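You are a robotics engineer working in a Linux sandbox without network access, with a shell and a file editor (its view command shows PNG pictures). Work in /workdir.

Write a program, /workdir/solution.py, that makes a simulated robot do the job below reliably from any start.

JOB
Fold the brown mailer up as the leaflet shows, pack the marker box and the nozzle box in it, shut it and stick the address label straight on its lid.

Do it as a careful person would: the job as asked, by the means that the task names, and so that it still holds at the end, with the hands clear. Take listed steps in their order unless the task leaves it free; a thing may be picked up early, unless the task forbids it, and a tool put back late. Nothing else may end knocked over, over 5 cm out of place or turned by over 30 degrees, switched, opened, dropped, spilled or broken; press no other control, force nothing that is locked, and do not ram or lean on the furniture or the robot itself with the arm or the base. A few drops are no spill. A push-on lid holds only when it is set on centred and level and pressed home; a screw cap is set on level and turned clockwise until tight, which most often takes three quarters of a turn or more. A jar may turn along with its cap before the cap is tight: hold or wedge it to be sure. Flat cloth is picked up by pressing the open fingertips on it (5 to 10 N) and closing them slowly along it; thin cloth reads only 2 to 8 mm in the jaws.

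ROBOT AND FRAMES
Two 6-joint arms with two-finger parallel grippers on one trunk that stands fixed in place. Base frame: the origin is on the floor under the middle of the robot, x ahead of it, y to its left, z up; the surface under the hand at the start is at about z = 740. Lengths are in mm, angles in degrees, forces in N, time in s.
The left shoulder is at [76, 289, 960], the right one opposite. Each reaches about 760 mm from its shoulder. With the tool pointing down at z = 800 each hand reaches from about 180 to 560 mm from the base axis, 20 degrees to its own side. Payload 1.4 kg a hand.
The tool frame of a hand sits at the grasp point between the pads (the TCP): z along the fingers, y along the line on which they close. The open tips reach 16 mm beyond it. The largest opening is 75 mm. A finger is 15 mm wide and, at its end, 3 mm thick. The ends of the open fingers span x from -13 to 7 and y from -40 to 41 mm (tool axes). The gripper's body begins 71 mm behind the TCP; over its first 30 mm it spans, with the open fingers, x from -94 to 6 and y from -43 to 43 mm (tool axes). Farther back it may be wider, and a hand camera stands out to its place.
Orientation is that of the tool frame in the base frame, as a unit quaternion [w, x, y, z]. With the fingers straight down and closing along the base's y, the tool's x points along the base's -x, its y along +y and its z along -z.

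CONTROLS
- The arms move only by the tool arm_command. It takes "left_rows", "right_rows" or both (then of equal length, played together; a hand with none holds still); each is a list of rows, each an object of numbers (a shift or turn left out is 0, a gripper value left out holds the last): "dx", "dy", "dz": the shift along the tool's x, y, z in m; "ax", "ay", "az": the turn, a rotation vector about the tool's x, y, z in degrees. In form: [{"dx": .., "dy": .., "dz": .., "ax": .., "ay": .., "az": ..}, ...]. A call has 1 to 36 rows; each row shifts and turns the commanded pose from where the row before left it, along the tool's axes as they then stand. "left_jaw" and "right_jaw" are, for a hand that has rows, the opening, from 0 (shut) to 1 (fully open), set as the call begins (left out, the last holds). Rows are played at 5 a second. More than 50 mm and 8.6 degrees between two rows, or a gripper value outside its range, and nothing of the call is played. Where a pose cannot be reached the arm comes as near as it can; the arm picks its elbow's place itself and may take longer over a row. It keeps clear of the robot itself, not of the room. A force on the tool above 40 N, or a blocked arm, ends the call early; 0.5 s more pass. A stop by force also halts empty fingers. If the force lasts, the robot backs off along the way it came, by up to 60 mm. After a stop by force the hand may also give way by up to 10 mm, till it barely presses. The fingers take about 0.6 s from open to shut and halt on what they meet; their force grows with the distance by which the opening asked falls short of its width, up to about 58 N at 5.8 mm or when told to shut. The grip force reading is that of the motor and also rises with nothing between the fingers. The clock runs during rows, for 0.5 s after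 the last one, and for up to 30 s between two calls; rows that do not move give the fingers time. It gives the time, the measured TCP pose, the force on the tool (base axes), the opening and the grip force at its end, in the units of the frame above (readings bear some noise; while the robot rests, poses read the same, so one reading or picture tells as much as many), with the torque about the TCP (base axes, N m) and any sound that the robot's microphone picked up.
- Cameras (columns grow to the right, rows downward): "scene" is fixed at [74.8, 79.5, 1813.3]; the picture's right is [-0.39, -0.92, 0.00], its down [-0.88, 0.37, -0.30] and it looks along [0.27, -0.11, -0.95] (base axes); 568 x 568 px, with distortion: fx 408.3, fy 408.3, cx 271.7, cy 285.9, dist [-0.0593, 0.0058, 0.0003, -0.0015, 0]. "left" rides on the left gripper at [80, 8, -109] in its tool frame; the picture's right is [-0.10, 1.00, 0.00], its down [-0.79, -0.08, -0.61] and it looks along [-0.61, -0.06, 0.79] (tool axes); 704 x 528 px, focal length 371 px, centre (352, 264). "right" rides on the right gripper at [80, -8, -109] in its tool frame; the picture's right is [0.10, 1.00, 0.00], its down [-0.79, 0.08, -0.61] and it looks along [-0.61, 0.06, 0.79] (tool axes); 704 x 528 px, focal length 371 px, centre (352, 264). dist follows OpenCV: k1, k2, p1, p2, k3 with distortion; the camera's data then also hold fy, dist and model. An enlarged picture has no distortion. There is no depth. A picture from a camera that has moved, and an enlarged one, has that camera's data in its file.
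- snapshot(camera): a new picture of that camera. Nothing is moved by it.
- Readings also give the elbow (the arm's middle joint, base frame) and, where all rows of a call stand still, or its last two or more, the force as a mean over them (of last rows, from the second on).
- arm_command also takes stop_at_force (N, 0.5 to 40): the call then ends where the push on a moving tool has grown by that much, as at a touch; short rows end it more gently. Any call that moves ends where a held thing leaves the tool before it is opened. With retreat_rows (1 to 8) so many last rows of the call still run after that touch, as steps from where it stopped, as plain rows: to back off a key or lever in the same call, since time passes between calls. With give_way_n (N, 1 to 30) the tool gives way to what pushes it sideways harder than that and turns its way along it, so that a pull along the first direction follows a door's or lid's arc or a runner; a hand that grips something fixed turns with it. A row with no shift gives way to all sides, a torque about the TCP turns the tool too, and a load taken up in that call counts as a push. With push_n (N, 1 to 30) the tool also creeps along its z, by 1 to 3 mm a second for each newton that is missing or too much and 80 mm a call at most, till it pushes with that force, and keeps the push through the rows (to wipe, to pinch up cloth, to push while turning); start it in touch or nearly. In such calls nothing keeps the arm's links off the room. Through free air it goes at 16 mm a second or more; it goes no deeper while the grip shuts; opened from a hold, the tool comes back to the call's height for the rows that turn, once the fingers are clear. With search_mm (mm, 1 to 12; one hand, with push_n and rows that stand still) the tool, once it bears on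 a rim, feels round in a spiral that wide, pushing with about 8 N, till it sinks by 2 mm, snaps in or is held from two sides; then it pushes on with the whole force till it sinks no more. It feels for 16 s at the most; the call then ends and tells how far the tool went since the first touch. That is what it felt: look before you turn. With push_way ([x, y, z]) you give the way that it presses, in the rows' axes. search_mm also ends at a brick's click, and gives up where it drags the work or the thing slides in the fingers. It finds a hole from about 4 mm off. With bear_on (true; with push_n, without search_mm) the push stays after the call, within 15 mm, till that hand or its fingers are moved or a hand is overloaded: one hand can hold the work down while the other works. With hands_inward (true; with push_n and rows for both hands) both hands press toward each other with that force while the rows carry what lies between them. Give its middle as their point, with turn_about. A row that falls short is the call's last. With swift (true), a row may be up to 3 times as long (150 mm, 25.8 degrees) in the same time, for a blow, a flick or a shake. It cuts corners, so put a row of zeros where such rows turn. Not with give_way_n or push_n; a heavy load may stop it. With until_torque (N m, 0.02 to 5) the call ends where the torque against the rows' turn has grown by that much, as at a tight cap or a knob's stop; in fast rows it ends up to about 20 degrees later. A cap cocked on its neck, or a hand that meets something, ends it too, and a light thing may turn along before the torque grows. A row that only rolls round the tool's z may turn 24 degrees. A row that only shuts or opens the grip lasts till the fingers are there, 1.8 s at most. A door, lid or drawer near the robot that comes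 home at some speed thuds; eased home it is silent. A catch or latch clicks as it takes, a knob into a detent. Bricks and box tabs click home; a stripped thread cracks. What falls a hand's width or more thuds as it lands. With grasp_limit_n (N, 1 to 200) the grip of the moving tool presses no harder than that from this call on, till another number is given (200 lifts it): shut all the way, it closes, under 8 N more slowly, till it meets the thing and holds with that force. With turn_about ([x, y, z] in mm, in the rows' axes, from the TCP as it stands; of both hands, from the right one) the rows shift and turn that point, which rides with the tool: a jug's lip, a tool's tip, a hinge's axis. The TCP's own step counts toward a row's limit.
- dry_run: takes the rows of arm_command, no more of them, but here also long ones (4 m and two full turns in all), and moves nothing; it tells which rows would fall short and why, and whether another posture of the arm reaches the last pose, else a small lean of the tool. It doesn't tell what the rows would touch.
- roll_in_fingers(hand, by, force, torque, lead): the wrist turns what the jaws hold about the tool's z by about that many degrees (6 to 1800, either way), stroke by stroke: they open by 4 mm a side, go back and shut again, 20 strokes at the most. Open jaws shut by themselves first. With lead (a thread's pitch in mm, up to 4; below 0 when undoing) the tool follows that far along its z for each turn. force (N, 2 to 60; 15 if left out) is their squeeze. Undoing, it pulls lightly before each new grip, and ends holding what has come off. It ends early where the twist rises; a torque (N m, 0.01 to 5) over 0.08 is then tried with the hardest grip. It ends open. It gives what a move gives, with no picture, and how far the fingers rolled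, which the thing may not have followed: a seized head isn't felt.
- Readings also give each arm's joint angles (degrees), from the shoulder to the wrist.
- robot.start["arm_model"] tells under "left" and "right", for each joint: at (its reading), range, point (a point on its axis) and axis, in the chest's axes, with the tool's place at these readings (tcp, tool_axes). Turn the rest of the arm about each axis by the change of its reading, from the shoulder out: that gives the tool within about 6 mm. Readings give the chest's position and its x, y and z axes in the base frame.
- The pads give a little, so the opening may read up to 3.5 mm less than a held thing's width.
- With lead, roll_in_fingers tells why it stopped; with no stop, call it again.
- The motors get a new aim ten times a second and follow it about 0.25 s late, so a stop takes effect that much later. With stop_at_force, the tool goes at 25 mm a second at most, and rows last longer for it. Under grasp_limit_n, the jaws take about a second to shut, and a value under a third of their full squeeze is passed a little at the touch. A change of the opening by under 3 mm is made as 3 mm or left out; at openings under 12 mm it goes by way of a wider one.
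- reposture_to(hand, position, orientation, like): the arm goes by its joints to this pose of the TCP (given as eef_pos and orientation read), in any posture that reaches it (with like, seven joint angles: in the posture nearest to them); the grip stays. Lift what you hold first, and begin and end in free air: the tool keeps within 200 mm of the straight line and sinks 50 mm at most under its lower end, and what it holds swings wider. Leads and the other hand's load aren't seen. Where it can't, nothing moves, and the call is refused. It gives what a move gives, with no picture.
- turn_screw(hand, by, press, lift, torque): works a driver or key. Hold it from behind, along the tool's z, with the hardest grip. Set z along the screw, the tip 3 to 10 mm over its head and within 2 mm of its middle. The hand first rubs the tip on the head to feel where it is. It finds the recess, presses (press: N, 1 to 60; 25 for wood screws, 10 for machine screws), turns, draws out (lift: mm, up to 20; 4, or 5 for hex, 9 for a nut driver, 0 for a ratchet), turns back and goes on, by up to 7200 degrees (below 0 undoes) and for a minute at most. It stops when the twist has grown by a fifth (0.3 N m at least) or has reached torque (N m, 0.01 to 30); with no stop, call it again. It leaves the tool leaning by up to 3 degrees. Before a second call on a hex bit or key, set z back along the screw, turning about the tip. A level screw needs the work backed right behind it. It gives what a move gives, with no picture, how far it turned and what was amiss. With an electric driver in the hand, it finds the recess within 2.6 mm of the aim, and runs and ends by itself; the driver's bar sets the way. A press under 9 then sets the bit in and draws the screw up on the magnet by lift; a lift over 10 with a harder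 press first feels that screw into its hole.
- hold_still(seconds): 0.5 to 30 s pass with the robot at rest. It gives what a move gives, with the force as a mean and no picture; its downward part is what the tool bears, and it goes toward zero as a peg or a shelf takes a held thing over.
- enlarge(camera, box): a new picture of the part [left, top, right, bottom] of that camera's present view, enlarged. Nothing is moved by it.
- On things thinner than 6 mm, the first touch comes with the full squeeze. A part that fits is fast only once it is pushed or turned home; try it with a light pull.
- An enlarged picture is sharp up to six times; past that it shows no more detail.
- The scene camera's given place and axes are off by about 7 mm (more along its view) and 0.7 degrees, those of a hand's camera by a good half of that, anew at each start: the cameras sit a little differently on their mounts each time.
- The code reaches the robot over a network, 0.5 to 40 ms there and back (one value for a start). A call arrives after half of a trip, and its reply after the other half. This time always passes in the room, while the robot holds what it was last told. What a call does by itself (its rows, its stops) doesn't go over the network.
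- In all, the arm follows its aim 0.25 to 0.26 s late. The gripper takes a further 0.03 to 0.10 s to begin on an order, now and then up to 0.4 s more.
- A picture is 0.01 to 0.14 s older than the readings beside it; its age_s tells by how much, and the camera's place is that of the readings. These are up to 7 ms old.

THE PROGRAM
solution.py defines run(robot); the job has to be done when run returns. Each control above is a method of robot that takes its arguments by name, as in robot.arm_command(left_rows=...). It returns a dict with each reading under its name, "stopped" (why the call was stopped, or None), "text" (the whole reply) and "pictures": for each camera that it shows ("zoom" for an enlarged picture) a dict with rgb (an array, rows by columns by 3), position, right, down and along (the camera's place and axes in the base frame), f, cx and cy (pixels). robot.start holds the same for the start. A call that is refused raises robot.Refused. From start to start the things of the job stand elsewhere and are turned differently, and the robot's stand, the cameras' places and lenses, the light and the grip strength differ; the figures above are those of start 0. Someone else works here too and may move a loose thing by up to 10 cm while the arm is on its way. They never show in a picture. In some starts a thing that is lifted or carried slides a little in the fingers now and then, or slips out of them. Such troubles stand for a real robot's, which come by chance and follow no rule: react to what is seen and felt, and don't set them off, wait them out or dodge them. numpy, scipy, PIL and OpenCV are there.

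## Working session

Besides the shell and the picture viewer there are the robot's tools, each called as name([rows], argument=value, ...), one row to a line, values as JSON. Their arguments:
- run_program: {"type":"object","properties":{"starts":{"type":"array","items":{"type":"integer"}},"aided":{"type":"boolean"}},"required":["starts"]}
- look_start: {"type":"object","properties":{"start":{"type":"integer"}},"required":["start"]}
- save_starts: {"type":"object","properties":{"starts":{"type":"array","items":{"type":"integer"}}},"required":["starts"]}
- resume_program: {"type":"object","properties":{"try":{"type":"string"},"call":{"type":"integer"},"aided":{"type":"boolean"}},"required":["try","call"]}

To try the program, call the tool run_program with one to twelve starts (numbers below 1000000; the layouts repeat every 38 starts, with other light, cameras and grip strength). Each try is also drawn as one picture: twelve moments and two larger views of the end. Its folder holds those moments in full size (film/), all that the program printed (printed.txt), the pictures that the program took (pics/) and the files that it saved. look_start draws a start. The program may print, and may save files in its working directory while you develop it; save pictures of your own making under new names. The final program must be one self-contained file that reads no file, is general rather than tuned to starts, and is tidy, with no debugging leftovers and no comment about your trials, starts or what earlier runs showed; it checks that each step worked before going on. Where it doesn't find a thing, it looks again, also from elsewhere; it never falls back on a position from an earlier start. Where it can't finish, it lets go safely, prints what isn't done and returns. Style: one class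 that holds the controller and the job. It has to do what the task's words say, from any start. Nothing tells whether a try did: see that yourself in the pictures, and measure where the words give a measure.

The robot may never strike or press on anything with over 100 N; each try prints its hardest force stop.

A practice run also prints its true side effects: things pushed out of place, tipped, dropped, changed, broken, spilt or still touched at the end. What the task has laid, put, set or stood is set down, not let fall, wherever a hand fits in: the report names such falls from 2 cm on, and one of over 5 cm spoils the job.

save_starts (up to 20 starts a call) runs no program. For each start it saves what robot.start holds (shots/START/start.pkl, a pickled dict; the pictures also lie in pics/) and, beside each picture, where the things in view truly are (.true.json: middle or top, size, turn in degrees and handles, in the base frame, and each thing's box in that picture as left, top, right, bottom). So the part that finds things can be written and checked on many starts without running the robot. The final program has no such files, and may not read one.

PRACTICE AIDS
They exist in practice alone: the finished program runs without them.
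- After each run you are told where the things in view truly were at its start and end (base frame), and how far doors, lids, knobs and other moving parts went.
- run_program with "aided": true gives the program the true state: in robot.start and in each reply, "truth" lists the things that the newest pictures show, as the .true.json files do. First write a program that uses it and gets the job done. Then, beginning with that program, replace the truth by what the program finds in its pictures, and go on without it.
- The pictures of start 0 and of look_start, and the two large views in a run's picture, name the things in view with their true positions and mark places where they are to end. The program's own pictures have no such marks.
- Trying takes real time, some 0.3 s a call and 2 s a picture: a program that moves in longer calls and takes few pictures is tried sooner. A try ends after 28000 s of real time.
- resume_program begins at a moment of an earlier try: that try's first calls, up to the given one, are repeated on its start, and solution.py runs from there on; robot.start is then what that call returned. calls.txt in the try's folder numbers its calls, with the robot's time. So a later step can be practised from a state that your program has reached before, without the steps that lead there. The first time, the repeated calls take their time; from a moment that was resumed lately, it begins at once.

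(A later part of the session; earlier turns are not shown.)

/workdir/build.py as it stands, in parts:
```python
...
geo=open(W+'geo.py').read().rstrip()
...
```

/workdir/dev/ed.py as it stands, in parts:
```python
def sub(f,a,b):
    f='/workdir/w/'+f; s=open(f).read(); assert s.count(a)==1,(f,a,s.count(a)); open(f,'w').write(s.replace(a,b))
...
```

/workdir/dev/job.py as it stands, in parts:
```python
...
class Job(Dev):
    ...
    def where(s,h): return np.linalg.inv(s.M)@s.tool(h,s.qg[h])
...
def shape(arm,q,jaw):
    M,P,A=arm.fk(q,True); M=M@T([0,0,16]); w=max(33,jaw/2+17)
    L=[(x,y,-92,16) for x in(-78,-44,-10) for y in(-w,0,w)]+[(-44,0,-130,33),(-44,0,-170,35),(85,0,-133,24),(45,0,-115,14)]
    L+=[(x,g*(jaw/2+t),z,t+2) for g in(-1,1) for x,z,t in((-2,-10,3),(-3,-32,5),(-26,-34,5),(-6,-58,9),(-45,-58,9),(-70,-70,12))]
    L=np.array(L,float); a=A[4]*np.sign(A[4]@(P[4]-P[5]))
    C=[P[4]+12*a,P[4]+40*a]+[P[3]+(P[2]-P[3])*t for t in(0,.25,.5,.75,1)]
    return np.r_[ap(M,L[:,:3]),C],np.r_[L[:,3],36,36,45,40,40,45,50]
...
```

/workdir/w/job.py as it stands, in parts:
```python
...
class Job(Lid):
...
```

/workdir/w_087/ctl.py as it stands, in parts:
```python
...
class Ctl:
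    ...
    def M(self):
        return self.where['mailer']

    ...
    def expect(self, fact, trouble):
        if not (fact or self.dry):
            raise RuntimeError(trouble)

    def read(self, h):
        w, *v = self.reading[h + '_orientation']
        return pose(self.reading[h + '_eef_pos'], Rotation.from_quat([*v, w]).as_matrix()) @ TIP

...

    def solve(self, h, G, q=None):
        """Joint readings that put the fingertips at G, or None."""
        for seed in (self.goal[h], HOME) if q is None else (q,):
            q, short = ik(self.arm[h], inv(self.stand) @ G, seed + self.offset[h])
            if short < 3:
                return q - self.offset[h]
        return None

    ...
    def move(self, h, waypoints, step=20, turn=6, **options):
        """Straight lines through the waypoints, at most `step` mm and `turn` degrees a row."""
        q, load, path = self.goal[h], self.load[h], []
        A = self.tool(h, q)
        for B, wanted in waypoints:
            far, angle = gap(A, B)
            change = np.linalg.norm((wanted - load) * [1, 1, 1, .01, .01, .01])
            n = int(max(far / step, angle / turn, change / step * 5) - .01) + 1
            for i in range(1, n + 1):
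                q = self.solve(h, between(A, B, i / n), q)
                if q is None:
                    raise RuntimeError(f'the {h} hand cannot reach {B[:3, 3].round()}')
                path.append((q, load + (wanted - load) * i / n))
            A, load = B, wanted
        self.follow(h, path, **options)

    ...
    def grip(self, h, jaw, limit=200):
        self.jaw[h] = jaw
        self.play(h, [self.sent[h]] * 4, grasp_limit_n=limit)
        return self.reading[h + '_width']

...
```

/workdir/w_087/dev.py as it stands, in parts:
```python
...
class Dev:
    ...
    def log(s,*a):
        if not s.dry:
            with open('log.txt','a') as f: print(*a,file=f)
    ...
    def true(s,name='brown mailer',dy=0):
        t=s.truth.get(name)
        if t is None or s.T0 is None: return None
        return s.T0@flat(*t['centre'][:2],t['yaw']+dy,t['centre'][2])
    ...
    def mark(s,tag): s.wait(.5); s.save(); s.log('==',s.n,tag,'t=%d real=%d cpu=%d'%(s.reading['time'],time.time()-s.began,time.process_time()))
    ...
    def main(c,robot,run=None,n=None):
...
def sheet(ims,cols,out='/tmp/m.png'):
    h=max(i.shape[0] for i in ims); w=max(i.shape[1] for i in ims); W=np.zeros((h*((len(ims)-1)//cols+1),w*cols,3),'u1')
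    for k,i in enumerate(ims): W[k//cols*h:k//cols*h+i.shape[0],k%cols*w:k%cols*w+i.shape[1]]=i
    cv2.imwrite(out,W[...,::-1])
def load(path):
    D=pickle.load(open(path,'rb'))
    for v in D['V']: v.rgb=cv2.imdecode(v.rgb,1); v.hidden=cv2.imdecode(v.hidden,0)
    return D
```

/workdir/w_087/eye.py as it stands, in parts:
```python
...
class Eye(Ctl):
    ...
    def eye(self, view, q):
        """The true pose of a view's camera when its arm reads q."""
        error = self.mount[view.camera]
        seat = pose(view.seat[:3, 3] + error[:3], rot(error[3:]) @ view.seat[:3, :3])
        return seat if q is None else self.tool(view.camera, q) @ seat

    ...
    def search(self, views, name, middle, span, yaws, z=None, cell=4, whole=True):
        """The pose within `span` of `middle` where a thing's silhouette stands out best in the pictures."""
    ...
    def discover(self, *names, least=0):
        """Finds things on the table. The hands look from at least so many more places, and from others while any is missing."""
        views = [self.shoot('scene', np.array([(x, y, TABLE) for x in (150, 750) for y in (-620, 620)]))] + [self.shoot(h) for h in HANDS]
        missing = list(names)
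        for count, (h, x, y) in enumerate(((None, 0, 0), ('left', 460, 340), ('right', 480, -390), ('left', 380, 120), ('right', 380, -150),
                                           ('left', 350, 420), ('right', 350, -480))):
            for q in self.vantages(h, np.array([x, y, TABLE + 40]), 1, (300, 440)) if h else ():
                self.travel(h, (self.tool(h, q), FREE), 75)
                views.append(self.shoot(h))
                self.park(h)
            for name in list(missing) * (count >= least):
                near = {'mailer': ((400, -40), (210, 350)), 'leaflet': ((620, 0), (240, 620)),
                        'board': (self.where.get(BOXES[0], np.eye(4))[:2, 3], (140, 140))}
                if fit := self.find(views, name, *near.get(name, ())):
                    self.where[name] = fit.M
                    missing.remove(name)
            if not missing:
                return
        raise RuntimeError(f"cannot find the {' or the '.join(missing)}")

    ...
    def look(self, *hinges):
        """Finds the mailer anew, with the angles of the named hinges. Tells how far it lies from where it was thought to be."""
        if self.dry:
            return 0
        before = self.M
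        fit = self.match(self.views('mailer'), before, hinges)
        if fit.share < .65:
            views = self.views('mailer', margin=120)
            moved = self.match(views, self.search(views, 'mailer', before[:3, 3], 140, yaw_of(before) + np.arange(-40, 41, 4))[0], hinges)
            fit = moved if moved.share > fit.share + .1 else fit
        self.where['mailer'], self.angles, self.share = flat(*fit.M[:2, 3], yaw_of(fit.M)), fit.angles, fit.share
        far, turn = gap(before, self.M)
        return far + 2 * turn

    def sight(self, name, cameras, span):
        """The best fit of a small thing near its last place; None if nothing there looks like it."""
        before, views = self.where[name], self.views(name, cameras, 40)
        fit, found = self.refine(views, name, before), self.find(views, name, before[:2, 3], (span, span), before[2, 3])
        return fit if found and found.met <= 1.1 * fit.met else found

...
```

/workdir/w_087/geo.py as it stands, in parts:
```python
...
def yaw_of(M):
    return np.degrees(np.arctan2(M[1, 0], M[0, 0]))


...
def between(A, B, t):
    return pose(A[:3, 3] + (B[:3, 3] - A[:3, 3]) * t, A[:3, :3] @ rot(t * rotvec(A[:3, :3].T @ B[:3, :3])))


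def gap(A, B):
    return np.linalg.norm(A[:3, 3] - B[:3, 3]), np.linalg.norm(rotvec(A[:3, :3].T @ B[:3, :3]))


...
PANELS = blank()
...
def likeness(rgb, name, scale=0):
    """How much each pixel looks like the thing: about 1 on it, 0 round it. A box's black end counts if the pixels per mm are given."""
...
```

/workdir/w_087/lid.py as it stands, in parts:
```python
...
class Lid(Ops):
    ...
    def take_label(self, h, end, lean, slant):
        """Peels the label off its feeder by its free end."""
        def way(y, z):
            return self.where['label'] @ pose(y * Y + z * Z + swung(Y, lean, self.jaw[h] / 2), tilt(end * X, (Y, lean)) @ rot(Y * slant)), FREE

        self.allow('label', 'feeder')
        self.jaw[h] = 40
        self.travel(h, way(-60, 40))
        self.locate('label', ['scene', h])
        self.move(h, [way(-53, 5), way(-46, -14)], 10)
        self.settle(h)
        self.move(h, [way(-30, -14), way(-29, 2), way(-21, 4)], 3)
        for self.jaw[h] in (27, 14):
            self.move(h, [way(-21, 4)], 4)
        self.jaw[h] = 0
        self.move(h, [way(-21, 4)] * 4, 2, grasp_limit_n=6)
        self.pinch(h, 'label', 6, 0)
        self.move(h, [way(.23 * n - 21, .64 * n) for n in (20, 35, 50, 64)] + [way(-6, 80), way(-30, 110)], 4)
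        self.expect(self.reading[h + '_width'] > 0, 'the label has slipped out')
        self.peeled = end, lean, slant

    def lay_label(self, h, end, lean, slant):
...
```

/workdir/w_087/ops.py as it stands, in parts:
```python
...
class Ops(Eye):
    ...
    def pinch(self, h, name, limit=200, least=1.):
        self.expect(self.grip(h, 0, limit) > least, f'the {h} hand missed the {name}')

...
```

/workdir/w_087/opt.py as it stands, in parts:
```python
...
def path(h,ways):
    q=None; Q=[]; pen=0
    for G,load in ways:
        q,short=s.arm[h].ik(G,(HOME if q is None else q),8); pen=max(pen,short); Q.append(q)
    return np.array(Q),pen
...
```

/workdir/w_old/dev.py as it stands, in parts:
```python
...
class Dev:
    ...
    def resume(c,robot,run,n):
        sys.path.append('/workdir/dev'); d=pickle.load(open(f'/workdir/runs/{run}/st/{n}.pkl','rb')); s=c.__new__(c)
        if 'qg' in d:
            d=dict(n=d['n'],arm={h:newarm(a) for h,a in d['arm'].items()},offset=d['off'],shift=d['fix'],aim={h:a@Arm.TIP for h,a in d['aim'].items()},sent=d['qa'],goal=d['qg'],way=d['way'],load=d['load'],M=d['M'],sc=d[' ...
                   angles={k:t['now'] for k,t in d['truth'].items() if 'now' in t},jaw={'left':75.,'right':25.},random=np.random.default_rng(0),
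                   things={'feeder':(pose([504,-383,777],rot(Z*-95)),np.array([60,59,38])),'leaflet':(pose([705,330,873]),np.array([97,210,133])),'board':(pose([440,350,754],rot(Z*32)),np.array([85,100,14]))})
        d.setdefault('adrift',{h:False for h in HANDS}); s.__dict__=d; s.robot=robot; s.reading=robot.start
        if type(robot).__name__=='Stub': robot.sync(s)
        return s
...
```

```bash
cd /workdir; cat > solution.py <<'E'
import os; os.environ['OPENBLAS_NUM_THREADS']='1'
import sys; sys.path.insert(0,'/workdir/w_087')
from job import *
from dev import *
cv2.setNumThreads(1)
class J(Dev,Job):
    verbose=False; limit=4800; until=None; tries=3; spy=(); count=0
    def step(s,name,*a):
        s.count+=1
        if s.count>(1 if s.M[1,3]<-120 and s.table[0]<300 else 0):
            s.mark(name); raise RuntimeError('STOP')
        return super().step(name,*a)
def run(robot):
    J.main(robot)
E
ls w_087 | head -20
```

```text
__pycache__
ctl.py
dev.py
eye.py
geo.py
job.py
label.py
lid.py
ops.py
opt.py
stub.py
```

run_program(starts=[236,232])

```text
start 236: the program ran to its end; ended at 207 s after 108 calls; force stops 0; side effects: none; picture: runs/088_start236/film.png
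truly, at the start (base frame, mm): brown mailer middle [418.0, -154.0, 741.0], turned -105.0 degrees; marker box middle [411.0, 289.0, 758.0], turned 153.0 degrees; brown mailer inside top [422.0, -155.0, 743.0], turned -105.0 degrees; nozzle box middle [336.0, 327.0, 758.0], turned 153.0 degrees; address label middle [385.0, -485.0, 815.0], turned -80.0 degrees; brown mailer right front ear middle [304.0, -243.0, 741.0], turned to -0.0 degrees (shut 90.0, open 0.0); brown mailer front wall middle [332.0, -131.0, 741.0], turned to 0.0 degrees (shut 90.0, open 0.0); brown mailer right outer wall middle [385.0, -276.0, 741.0], turned to -0.0 degrees (shut 90.0, open 0.0); brown mailer right wall top middle [376.0, -311.0, 741.0], turned to 0.0 degrees (shut 90.0, open 0.0); brown mailer right inner wall middle [367.0, -345.0, 741.0], turned to 0.0 degrees (shut 90.0, open 0.0); brown mailer right back ear middle [473.0, -288.0, 741.0], turned to 0.0 degrees (shut 90.0, open 0.0); brown mailer left front ear middle [363.0, -21.0, 741.0], turned to -0.0 degrees (shut 90.0, open 0.0); brown mailer back wall middle [504.0, -177.0, 741.0], turned to -0.0 degrees (shut 90.0, open 0.0); brown mailer left outer wall middle [450.0, -33.0, 741.0], turned to -0.0 degrees (shut 90.0, open 0.0); brown mailer left inner wall middle [469.0, 36.0, 741.0], turned to 0.0 degrees (shut 90.0, open 0.0); brown mailer left wall top middle [460.0, 2.0, 741.0], turned to 0.0 degrees (shut 90.0, open 0.0)
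truly, at the end (base frame, mm): brown mailer middle [418.0, -154.0, 742.0], turned -105.0 degrees; marker box middle [411.0, 289.0, 758.0], turned 153.0 degrees; brown mailer inside top [422.0, -155.0, 743.0], turned -105.0 degrees; nozzle box middle [336.0, 327.0, 758.0], turned 153.0 degrees; address label middle [385.0, -485.0, 815.0], turned -80.0 degrees; brown mailer right inner wall middle [367.0, -345.0, 742.0], turned to -0.0 degrees (shut 90.0, open 0.0); label feeder middle [425.0, -478.0, 777.0], turned -80.0 degrees; brown mailer right wall top middle [376.0, -311.0, 742.0], turned to -0.0 degrees (shut 90.0, open 0.0); brown mailer right outer wall middle [386.0, -276.0, 742.0], turned to 0.0 degrees (shut 90.0, open 0.0); brown mailer right front ear middle [304.0, -243.0, 742.0], turned to 0.0 degrees (shut 90.0, open 0.0); brown mailer right back ear middle [479.0, -265.0, 767.0], turned to 87.9 degrees (shut 90.0, open 0.0); brown mailer front wall middle [332.0, -132.0, 742.0], turned to -0.0 degrees (shut 90.0, open 0.0); brown mailer right lid wing middle [561.0, -302.0, 742.0], turned to 0.0 degrees (shut 90.0, open 0.0); brown mailer back wall middle [504.0, -177.0, 741.0], turned to -0.0 degrees (shut 90.0, open 0.0); web order board middle [378.0, 317.0, 744.0], turned 153.0 degrees; brown mailer lid middle [589.0, -200.0, 742.0], turned to 0.0 degrees (shut 90.0, open 0.0)
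truly, parts that move: brown mailer right front ear turns from 90 (shut) to 0 (open) degrees: -0 at the start, -0 to -0 on the way, 0 at the end; brown mailer front wall turns from 90 (shut) to 0 (open) degrees: 0 at the start, 0 to 0 on the way, -0 at the end; brown mailer right outer wall turns from 90 (shut) to 0 (open) degrees: -0 at the start, -0 to -0 on the way, 0 at the end; brown mailer right wall top turns from 90 (shut) to 0 (open) degrees: 0 at the start, 0 to 0 on the way, -0 at the end; brown mailer right inner wall turns from 90 (shut) to 0 (open) degrees: 0 at the start, 0 to 0 on the way, -0 at the end; brown mailer right back ear turns from 90 (shut) to 0 (open) degrees: 0 at the start, 0 to 148.5 on the way, 87.9 at the end; brown mailer left front ear turns from 90 (shut) to 0 (open) degrees: -0 at the start, -0 to -0 on the way, 0 at the end; brown mailer back wall turns from 90 (shut) to 0 (open) degrees: -0 at the start, -0 to -0 on the way, -0 at the end

start 232: the program ran to its end; ended at 105 s after 56 calls; force stops 0; side effects: none; picture: runs/088_start232/film.png
truly, at the start (base frame, mm): brown mailer middle [272.0, 5.0, 741.0], turned -93.0 degrees; marker box middle [361.0, 427.0, 758.0], turned -87.0 degrees; brown mailer inside top [276.0, 5.0, 743.0], turned -93.0 degrees; nozzle box middle [365.0, 343.0, 758.0], turned -87.0 degrees; brown mailer left inner wall middle [284.0, 202.0, 741.0], turned to 0.0 degrees (shut 90.0, open 0.0); brown mailer left wall top middle [282.0, 167.0, 741.0], turned to 0.0 degrees (shut 90.0, open 0.0); brown mailer left outer wall middle [280.0, 131.0, 741.0], turned to -0.0 degrees (shut 90.0, open 0.0); brown mailer left back ear middle [366.0, 115.0, 741.0], turned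 to 0.0 degrees (shut 90.0, open 0.0); web order board middle [353.0, 384.0, 744.0], turned -87.0 degrees; brown mailer left front ear middle [191.0, 125.0, 741.0], turned to -0.0 degrees (shut 90.0, open 0.0); brown mailer right outer wall middle [264.0, -121.0, 741.0], turned to -0.0 degrees (shut 90.0, open 0.0); brown mailer left lid wing middle [455.0, 100.0, 741.0], turned to 0.0 degrees (shut 90.0, open 0.0); brown mailer right wall top middle [262.0, -156.0, 741.0], turned to 0.0 degrees (shut 90.0, open 0.0); brown mailer right back ear middle [353.0, -115.0, 741.0], turned to 0.0 degrees (shut 90.0, open 0.0); brown mailer back wall middle [361.0, 0.0, 741.0], turned to -0.0 degrees (shut 90.0, open 0.0); brown mailer front wall middle [183.0, 11.0, 741.0], turned to -0.0 degrees (shut 90.0, open 0.0)
truly, at the end (base frame, mm): brown mailer middle [272.0, 5.0, 741.0], turned -93.0 degrees; marker box middle [361.0, 427.0, 758.0], turned -87.0 degrees; brown mailer inside top [276.0, 5.0, 743.0], turned -93.0 degrees; nozzle box middle [365.0, 343.0, 758.0], turned -87.0 degrees; address label middle [358.0, -413.0, 815.0], turned -59.0 degrees; label feeder middle [393.0, -392.0, 777.0], turned -59.0 degrees; web order board middle [353.0, 384.0, 744.0], turned -87.0 degrees; brown mailer left inner wall middle [284.0, 202.0, 741.0], turned to 0.0 degrees (shut 90.0, open 0.0); brown mailer right inner wall middle [260.0, -192.0, 741.0], turned to 0.0 degrees (shut 90.0, open 0.0); brown mailer left wall top middle [282.0, 167.0, 741.0], turned to 0.0 degrees (shut 90.0, open 0.0); brown mailer right wall top middle [262.0, -156.0, 741.0], turned to 0.0 degrees (shut 90.0, open 0.0); brown mailer left outer wall middle [280.0, 131.0, 741.0], turned to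 -0.0 degrees (shut 90.0, open 0.0); brown mailer right outer wall middle [264.0, -121.0, 741.0], turned to -0.0 degrees (shut 90.0, open 0.0); web order leaflet middle [615.0, 342.0, 873.0], turned -81.0 degrees; brown mailer right back ear middle [353.0, -115.0, 741.0], turned to 0.0 degrees (shut 90.0, open 0.0); brown mailer left front ear middle [191.0, 125.0, 741.0], turned to -0.0 degrees (shut 90.0, open 0.0)
truly, parts that move: brown mailer left inner wall turns from 90 (shut) to 0 (open) degrees: 0 at the start, 0 to 0 on the way, 0 at the end; brown mailer left wall top turns from 90 (shut) to 0 (open) degrees: 0 at the start, 0 to 0 on the way, 0 at the end; brown mailer left outer wall turns from 90 (shut) to 0 (open) degrees: -0 at the start, -0 to -0 on the way, -0 at the end; brown mailer left back ear turns from 90 (shut) to 0 (open) degrees: 0 at the start, 0 to 0 on the way, 0 at the end; brown mailer left front ear turns from 90 (shut) to 0 (open) degrees: -0 at the start, -0 to -0 on the way, -0 at the end; brown mailer right outer wall turns from 90 (shut) to 0 (open) degrees: -0 at the start, -0 to -0 on the way, -0 at the end; brown mailer left lid wing turns from 90 (shut) to 0 (open) degrees: 0 at the start, 0 to 0 on the way, 0 at the end; brown mailer right wall top turns from 90 (shut) to 0 (open) degrees: 0 at the start, 0 to 0 on the way, 0 at the end
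```

```bash
cd /workdir; cp solution_087.py solution.py; cat runs/088_start236/log.txt runs/088_start232/log.txt | cut -c1-260; ls runs/088_start23*/st
```

```text
discover 8 m [ 421. -169.] -104  l [541. 268.] -111 
cal 49 M [ 403.3 -158.9] -106 table [208. 802.] res [4.3 3.9 3.4 2. ] 20 tips 1.1
discover 58 l [492.  66.] -75  l [ 367. -488.] -81 ? mb [402. 283.] -119 ? nb [327. 324.] -118 ? b [365. 304.] -118 
== 59 fold the right back ear t=125 real=237 cpu=19
  way back_ear right 1s
  look 65 hold slr moved 0 M(403,-158,-105) err ? 1.00/232  0.2s
  look 74 peel slr moved 0 M(403,-158,-105) err ? 0.73/136  0.2s
  look 91 fold slr moved 0 M(403,-159,-105) err ? 0.77/162  0.2s
  look 107 step sr moved 1 M(403,-159,-105) err ? 0.99/347 0.99/347  rbe 88/? lbe 0/? 0.5s
== 108 fold the left back ear t=206 real=430 cpu=23
  PRINT Trouble while trying to finish the job: STOP.
  PRINT Not done: fold the left back ear, prise up the front wall, raise the front wall, fold the right front ear, fold the left front ear, raise the back wall, lock the first side wall, lock the second side wall, pack the marker box, pack the nozzle box, fold
discover 5 m [271.  -4.] -93  l [375. 401.] -99 
cal 46 M [276.5   3.1] -94 table [175. 775.] res [3.6 3.3 2.9 2.4] 20 tips 1.5
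discover 55 l [501. 480.] -81  l [495. 257.] -171 ? mb [366. 422.] -177 ? nb [369. 340.] -177 ? b [368. 380.] -177 
== 56 fold the right back ear t=105 real=291 cpu=18
  PRINT Trouble while trying to finish the job: STOP.
  PRINT Not done: fold the right back ear, prise up the front wall, raise the front wall, fold the right front ear, fold the left front ear, raise the back wall, lock the first side wall, lock the second side wall, pack the marker box, pack the nozzle box, fol
runs/088_start232/st:
56.pkl

runs/088_start236/st:
108.pkl
59.pkl
```

```bash
cd /workdir; ls runs/088_start23*/ov; python - <<'E'
import cv2,numpy as np
ims=[cv2.imread(f) for f in ('runs/088_start236/ov/58.jpg','runs/088_start232/ov/55.jpg')]
w=max(i.shape[1] for i in ims); print([i.shape for i in ims])
rows=[]
for i in ims:
    i=np.pad(i,((0,0),(0,w-i.shape[1]),(0,0))); h=1467 if w>1467 else w
    rows+= [np.pad(i[:,:h],((0,0),(0,0),(0,0))), np.pad(i[:,h:2*h],((0,0),(0,h-i[:,h:2*h].shape[1]),(0,0)))]
cv2.imwrite('/tmp/a.png',np.vstack(rows))
E
ls t; ls /tmp/ov*.pkl | wc -l; ls -d runs/08[0-6]*/ov | wc -l; ls shots | wc -l
```

```text
runs/088_start232/ov:
5.jpg
5.pkl
55.jpg
55.pkl

runs/088_start236/ov:
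107.jpg
107.pkl
58.jpg
58.pkl
65.jpg
65.pkl
74.jpg
74.pkl
8.jpg
8.pkl
91.jpg
91.pkl
[(400, 2532, 3), (400, 2532, 3)]
a.py
arr.py
box.py
brute.py
close.py
edge2.py
edge3.py
edges.pkl
edges.py
feas.py
leaf.py
leaf2.py
log.sh
plan.py
relook.py
rep.py
st.py
top.py
why.py
wide.py
38
50
38
```

View /tmp/a.png

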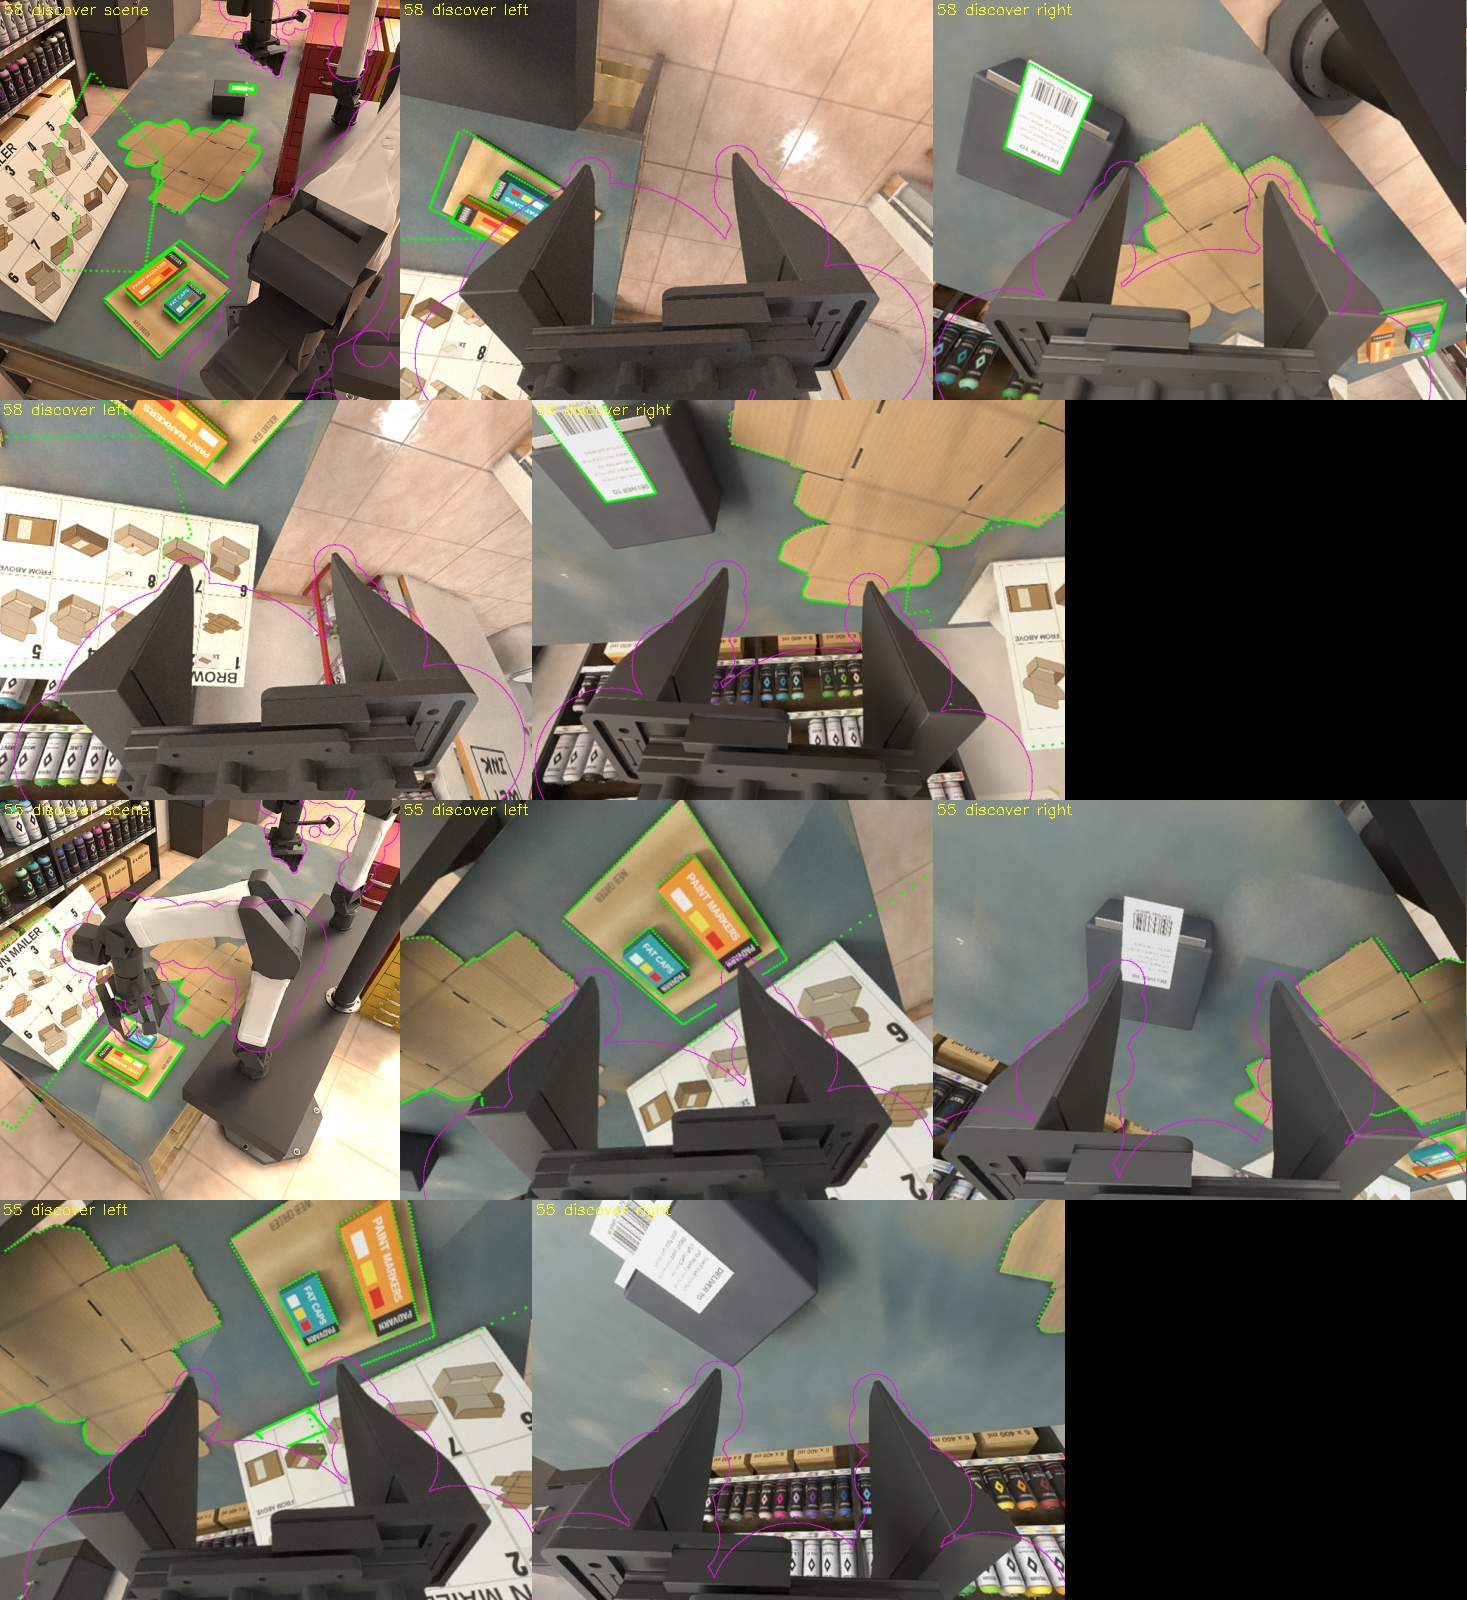

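```bash
cd /workdir; cat > /tmp/e1.py <<'E'
import sys; sys.path.insert(0,'/workdir/dev')
from ed import *
sub('eye.py',"'leaflet': ((620, 0), (240, 620)),\n","'leaflet': ((620, 0), (240, 620)), 'label': ((450, -390), (280, 240)),\n")
sub('eye.py',"fit = moved if moved.share > fit.share + .1 else fit","fit = moved if moved.share > fit.share + .1 and moved.met > fit.met else fit")
sub('lid.py',"""        self.pinch(h, 'label', 6, 0)
""","""        self.grip(h, 0, 6)
""")
sub('lid.py',"""        self.expect(self.reading[h + '_width'] > 0, 'the label has slipped out')
        self.peeled = end, lean, slant
""","""        self.expect(self.reading[h + '_width'] > 0 or not self.label_stays(h), f'the {h} hand missed the label')
        self.peeled = end, lean, slant

    def label_stays(self, h):
        \"\"\"Whether the label is still on its feeder; it is too thin for the fingers to feel it for sure.\"\"\"
        fit = not self.dry and self.sight('label', ['scene', h], 45)
        return bool(fit) and fit.share > .6 and gap(fit.M, self.where['label'])[0] < 15
""")
sub('ctl.py','''    def solve(self, h, G, q=None):
        """Joint readings that put the fingertips at G, or None."""''','''    def solve(self, h, G, q=None, within=3):
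        """Joint readings that put the fingertips at G, or None."""''')
sub('ctl.py',"if short < 3:","if short < within:")
sub('ctl.py',"q = self.solve(h, between(A, B, i / n), q)","q = self.solve(h, between(A, B, i / n), q, 3 if self.dry else 7)")
E
python /tmp/e1.py
cat > t/leaf3.py <<'E'
import sys,glob,json,re; sys.path.insert(0,'/workdir/w')
from job import *
from dev import *
import eye,geo
cv2.setNumThreads(1)
s=Job.__new__(Job); s.angles={n:0. for n in PANELS}
def variant(top):
    def f(rgb,name,scale=0):
        if name!='leaflet': return geo.likeness(rgb,name,scale)
        r,g,b=cv2.GaussianBlur(rgb.astype('f4'),(0,0),.8).transpose(2,0,1)
        light,pale=r+g+b+40,np.minimum(np.minimum(r,g),b)-90; red=(r-g)/light
        p=np.percentile(np.r_[red[pale>60],0],15); P.append(p)
        red-=np.clip(p,-.015,top)
        return np.clip(pale/50,0,1)*np.clip(np.minimum(2.2-red/.022,1.2+red/.012),0,1)
    return f
runs=['runs/088_start236','runs/088_start232']+sorted(glob.glob('runs/08[3-6]_start*'))[::-1]
for run in runs[int(sys.argv[1])::2]:
    try: ns=re.findall(r'^discover (\d+)',open(run+'/log.txt').read(),re.M)
    except Exception: continue
    if len(ns)<2: continue
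    D=load(f'{run}/ov/{ns[1]}.pkl'); k=int(run.split('start')[1])%38
    T=[t for c in('scene','left','right') for t in json.load(open(f'/workdir/shots/{k}/pics/000_{c}.true.json'))['things'] if 'leaflet' in t['name']]
    o=f'{run[5:]} k{k} '+(str((T[0]['centre'][:2],T[0]['yaw'])) if T else '')
    for top in(0,.02):
        P=[]; eye.likeness=variant(top)
        M,sc=s.search(D['V'],'leaflet',np.array((620,0)),np.array((240,620)),np.arange(-108,-71,6),None,6,False)
        o+=' | %d %d %d %.2f'%(*M[:2,3],round(yaw_of(M)),sc)
    print(o,(np.array(P)*1000).round(),flush=True)
    if '236' in run:
        sheet([cv2.resize(np.dstack([(variant(t)(v.rgb,'leaflet')*255).astype('u1')]*3),(300,300)) for t in(0,.02) for v in D['V']],5,'/tmp/a.png')
        v=D['V'][0]; print([v.rgb[int(y*len(v.rgb)),int(x*len(v.rgb))].tolist() for x,y in((.2,.5),(.1,.6),(.15,.42),(.08,.72),(.9,.1),(.1,.95),(.75,.6))])
E
export OPENBLAS_NUM_THREADS=1
timeout 25 python t/leaf3.py 0 > /tmp/l0.txt 2>&1 & timeout 25 python t/leaf3.py 1 > /tmp/l1.txt 2>&1; wait; cat /tmp/l0.txt /tmp/l1.txt
python - <<'E'
import json
ys=[]
for k in range(38):
    for c in('scene','left','right'):
        for t in json.load(open(f'/workdir/shots/{k}/pics/000_{c}.true.json'))['things']:
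            if t['name']=='address label': ys.append(t['centre'][:2])
import numpy as np; ys=np.array(ys); print(ys.min(0),ys.max(0))
E
```

```text
088_start236 k8  | 482 138 -84 0.35 | 578 168 -84 0.46 [39. 16.  2.  1.  4.]
[[242, 213, 182], [230, 200, 173], [167, 132, 98], [231, 201, 172], [140, 116, 98], [87, 60, 39], [77, 66, 58]]
086_start204 k14  | 566 282 -90 0.64 | 566 282 -90 0.67 [ 22.  -3. -15.  -0. -22.]
086_start201 k11  | 632 456 -96 0.42 | 632 456 -96 0.44 [  9.  -9.  30. -10.   4.]
086_start195 k5 ([646.0, 322.0], -90.0) | 530 330 -84 0.48 | 530 330 -84 0.51 [20. 11.  3. 11.  2.]
086_start187 k35  | 572 342 -84 0.52 | 578 342 -84 0.57 [18. -2.  4. 13. -8.]
086_start179 k27  | 638 444 -90 0.61 | 638 432 -90 0.57 [  5. -20.  -5.  -2.  -7.]
086_start171 k19  | 644 396 -84 0.50 | 644 396 -84 0.51 [  0.   3. -14.   5. -15.]
085_start166 k14  | 554 288 -84 0.57 | 554 288 -84 0.59 [11.  4.  4. 32.  3.]
085_start148 k34  | 656 300 -90 0.55 | 656 294 -90 0.51 [ 15.   1.  -6.   2. -11.]
085_start144 k30  | 542 276 -96 0.63 | 542 276 -96 0.62 [-3.  9. -2.  9. -3.]
085_start142 k28  | 608 480 -96 0.53 | 608 468 -96 0.50 [ 13. -21.   5.  -2.  -2.]
085_start140 k26  | 626 378 -90 0.50 | 632 378 -90 0.51 [11. 16.  4.  8. -0.]
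085_start136 k22  | 632 228 -96 0.50 | 632 228 -96 0.51 [11.  6.  0.  6.  1.]
083_start132 k18  | 512 510 -102 0.71 | 512 510 -102 0.71 [  3. -17.  11.  -3.  -3.]
083_start129 k15  | 560 288 -84 0.53 | 554 288 -84 0.55 [  4.  31. -13.  28. -15.]
083_start126 k12  | 620 456 -108 0.48 | 620 456 -108 0.50 [ 4. -1.  4.  0. -3.]
083_start123 k9  | 626 300 -84 0.65 | 614 330 -90 0.67 [ 9.  0. -3.  5. -9.]
083_start117 k3  | 572 582 -84 0.43 | 572 576 -84 0.44 [13.  0. -4. -1. -9.]
088_start232 k4  | 512 552 -108 0.55 | 512 552 -108 0.55 [ -0.   1.  -3.   1. -21.]
086_start202 k12  | 620 444 -108 0.50 | 620 444 -108 0.50 [ 8.  8. -4.  0. -8.]
086_start197 k7  | 632 306 -96 0.43 | 632 306 -96 0.50 [15. 20.  2. 17. -3.]
086_start193 k3  | 578 486 -96 0.64 | 578 486 -96 0.64 [-8. -1. -2. -3. -1.]
086_start184 k32  | 482 150 -90 0.67 | 482 150 -90 0.69 [-1. 11. -3. 10. -2.]
086_start176 k24  | 668 456 -84 0.50 | 668 456 -84 0.50 [ 5. 10.  5.  9.  3.]
086_start169 k17  | 680 396 -96 0.52 | 680 396 -96 0.52 [10. -2.  7.  7.  2.]
085_start151 k37  | 518 468 -108 0.35 | 518 468 -108 0.54 [ 23.   5.   0.  10. -11.]
085_start147 k33  | 560 168 -84 0.60 | 560 168 -84 0.60 [-6. -5.  1.  4.  5.]
085_start143 k29  | 548 228 -84 0.60 | 548 228 -84 0.60 [3. 0. 2. 0. 4.]
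085_start141 k27  | 632 414 -96 0.54 | 632 414 -96 0.55 [-14.   5.  17.   8.   2.]
085_start137 k23  | 620 378 -84 0.53 | 620 378 -84 0.56 [21. 18. -7. 18. -0.]
085_start134 k20  | 704 294 -72 0.46 | 704 294 -72 0.46 [  6.  -2. -11.  -3. -14.]
083_start146 k32  | 488 150 -84 0.41 | 488 150 -84 0.51 [  7.   7. -30.  17. -35.]
083_start130 k16  | 536 336 -84 0.55 | 542 330 -84 0.56 [  4.  -0. -16.   0. -21.]
083_start128 k14  | 548 288 -84 0.56 | 548 282 -84 0.51 [ 3. 10.  0.  9.  1.]
083_start125 k11  | 614 390 -96 0.54 | 614 390 -96 0.54 [  0.  -5.  -2. -11. -15.]
083_start122 k8  | 566 270 -90 0.59 | 566 264 -90 0.63 [22. 20. -7.  1. -5.]
083_start119 k5 ([646.0, 322.0], -90.0) | 536 330 -84 0.61 | 536 330 -84 0.60 [-0.  4.  2.  7.  3.]
[ 338. -513.] [ 647. -268.]
```

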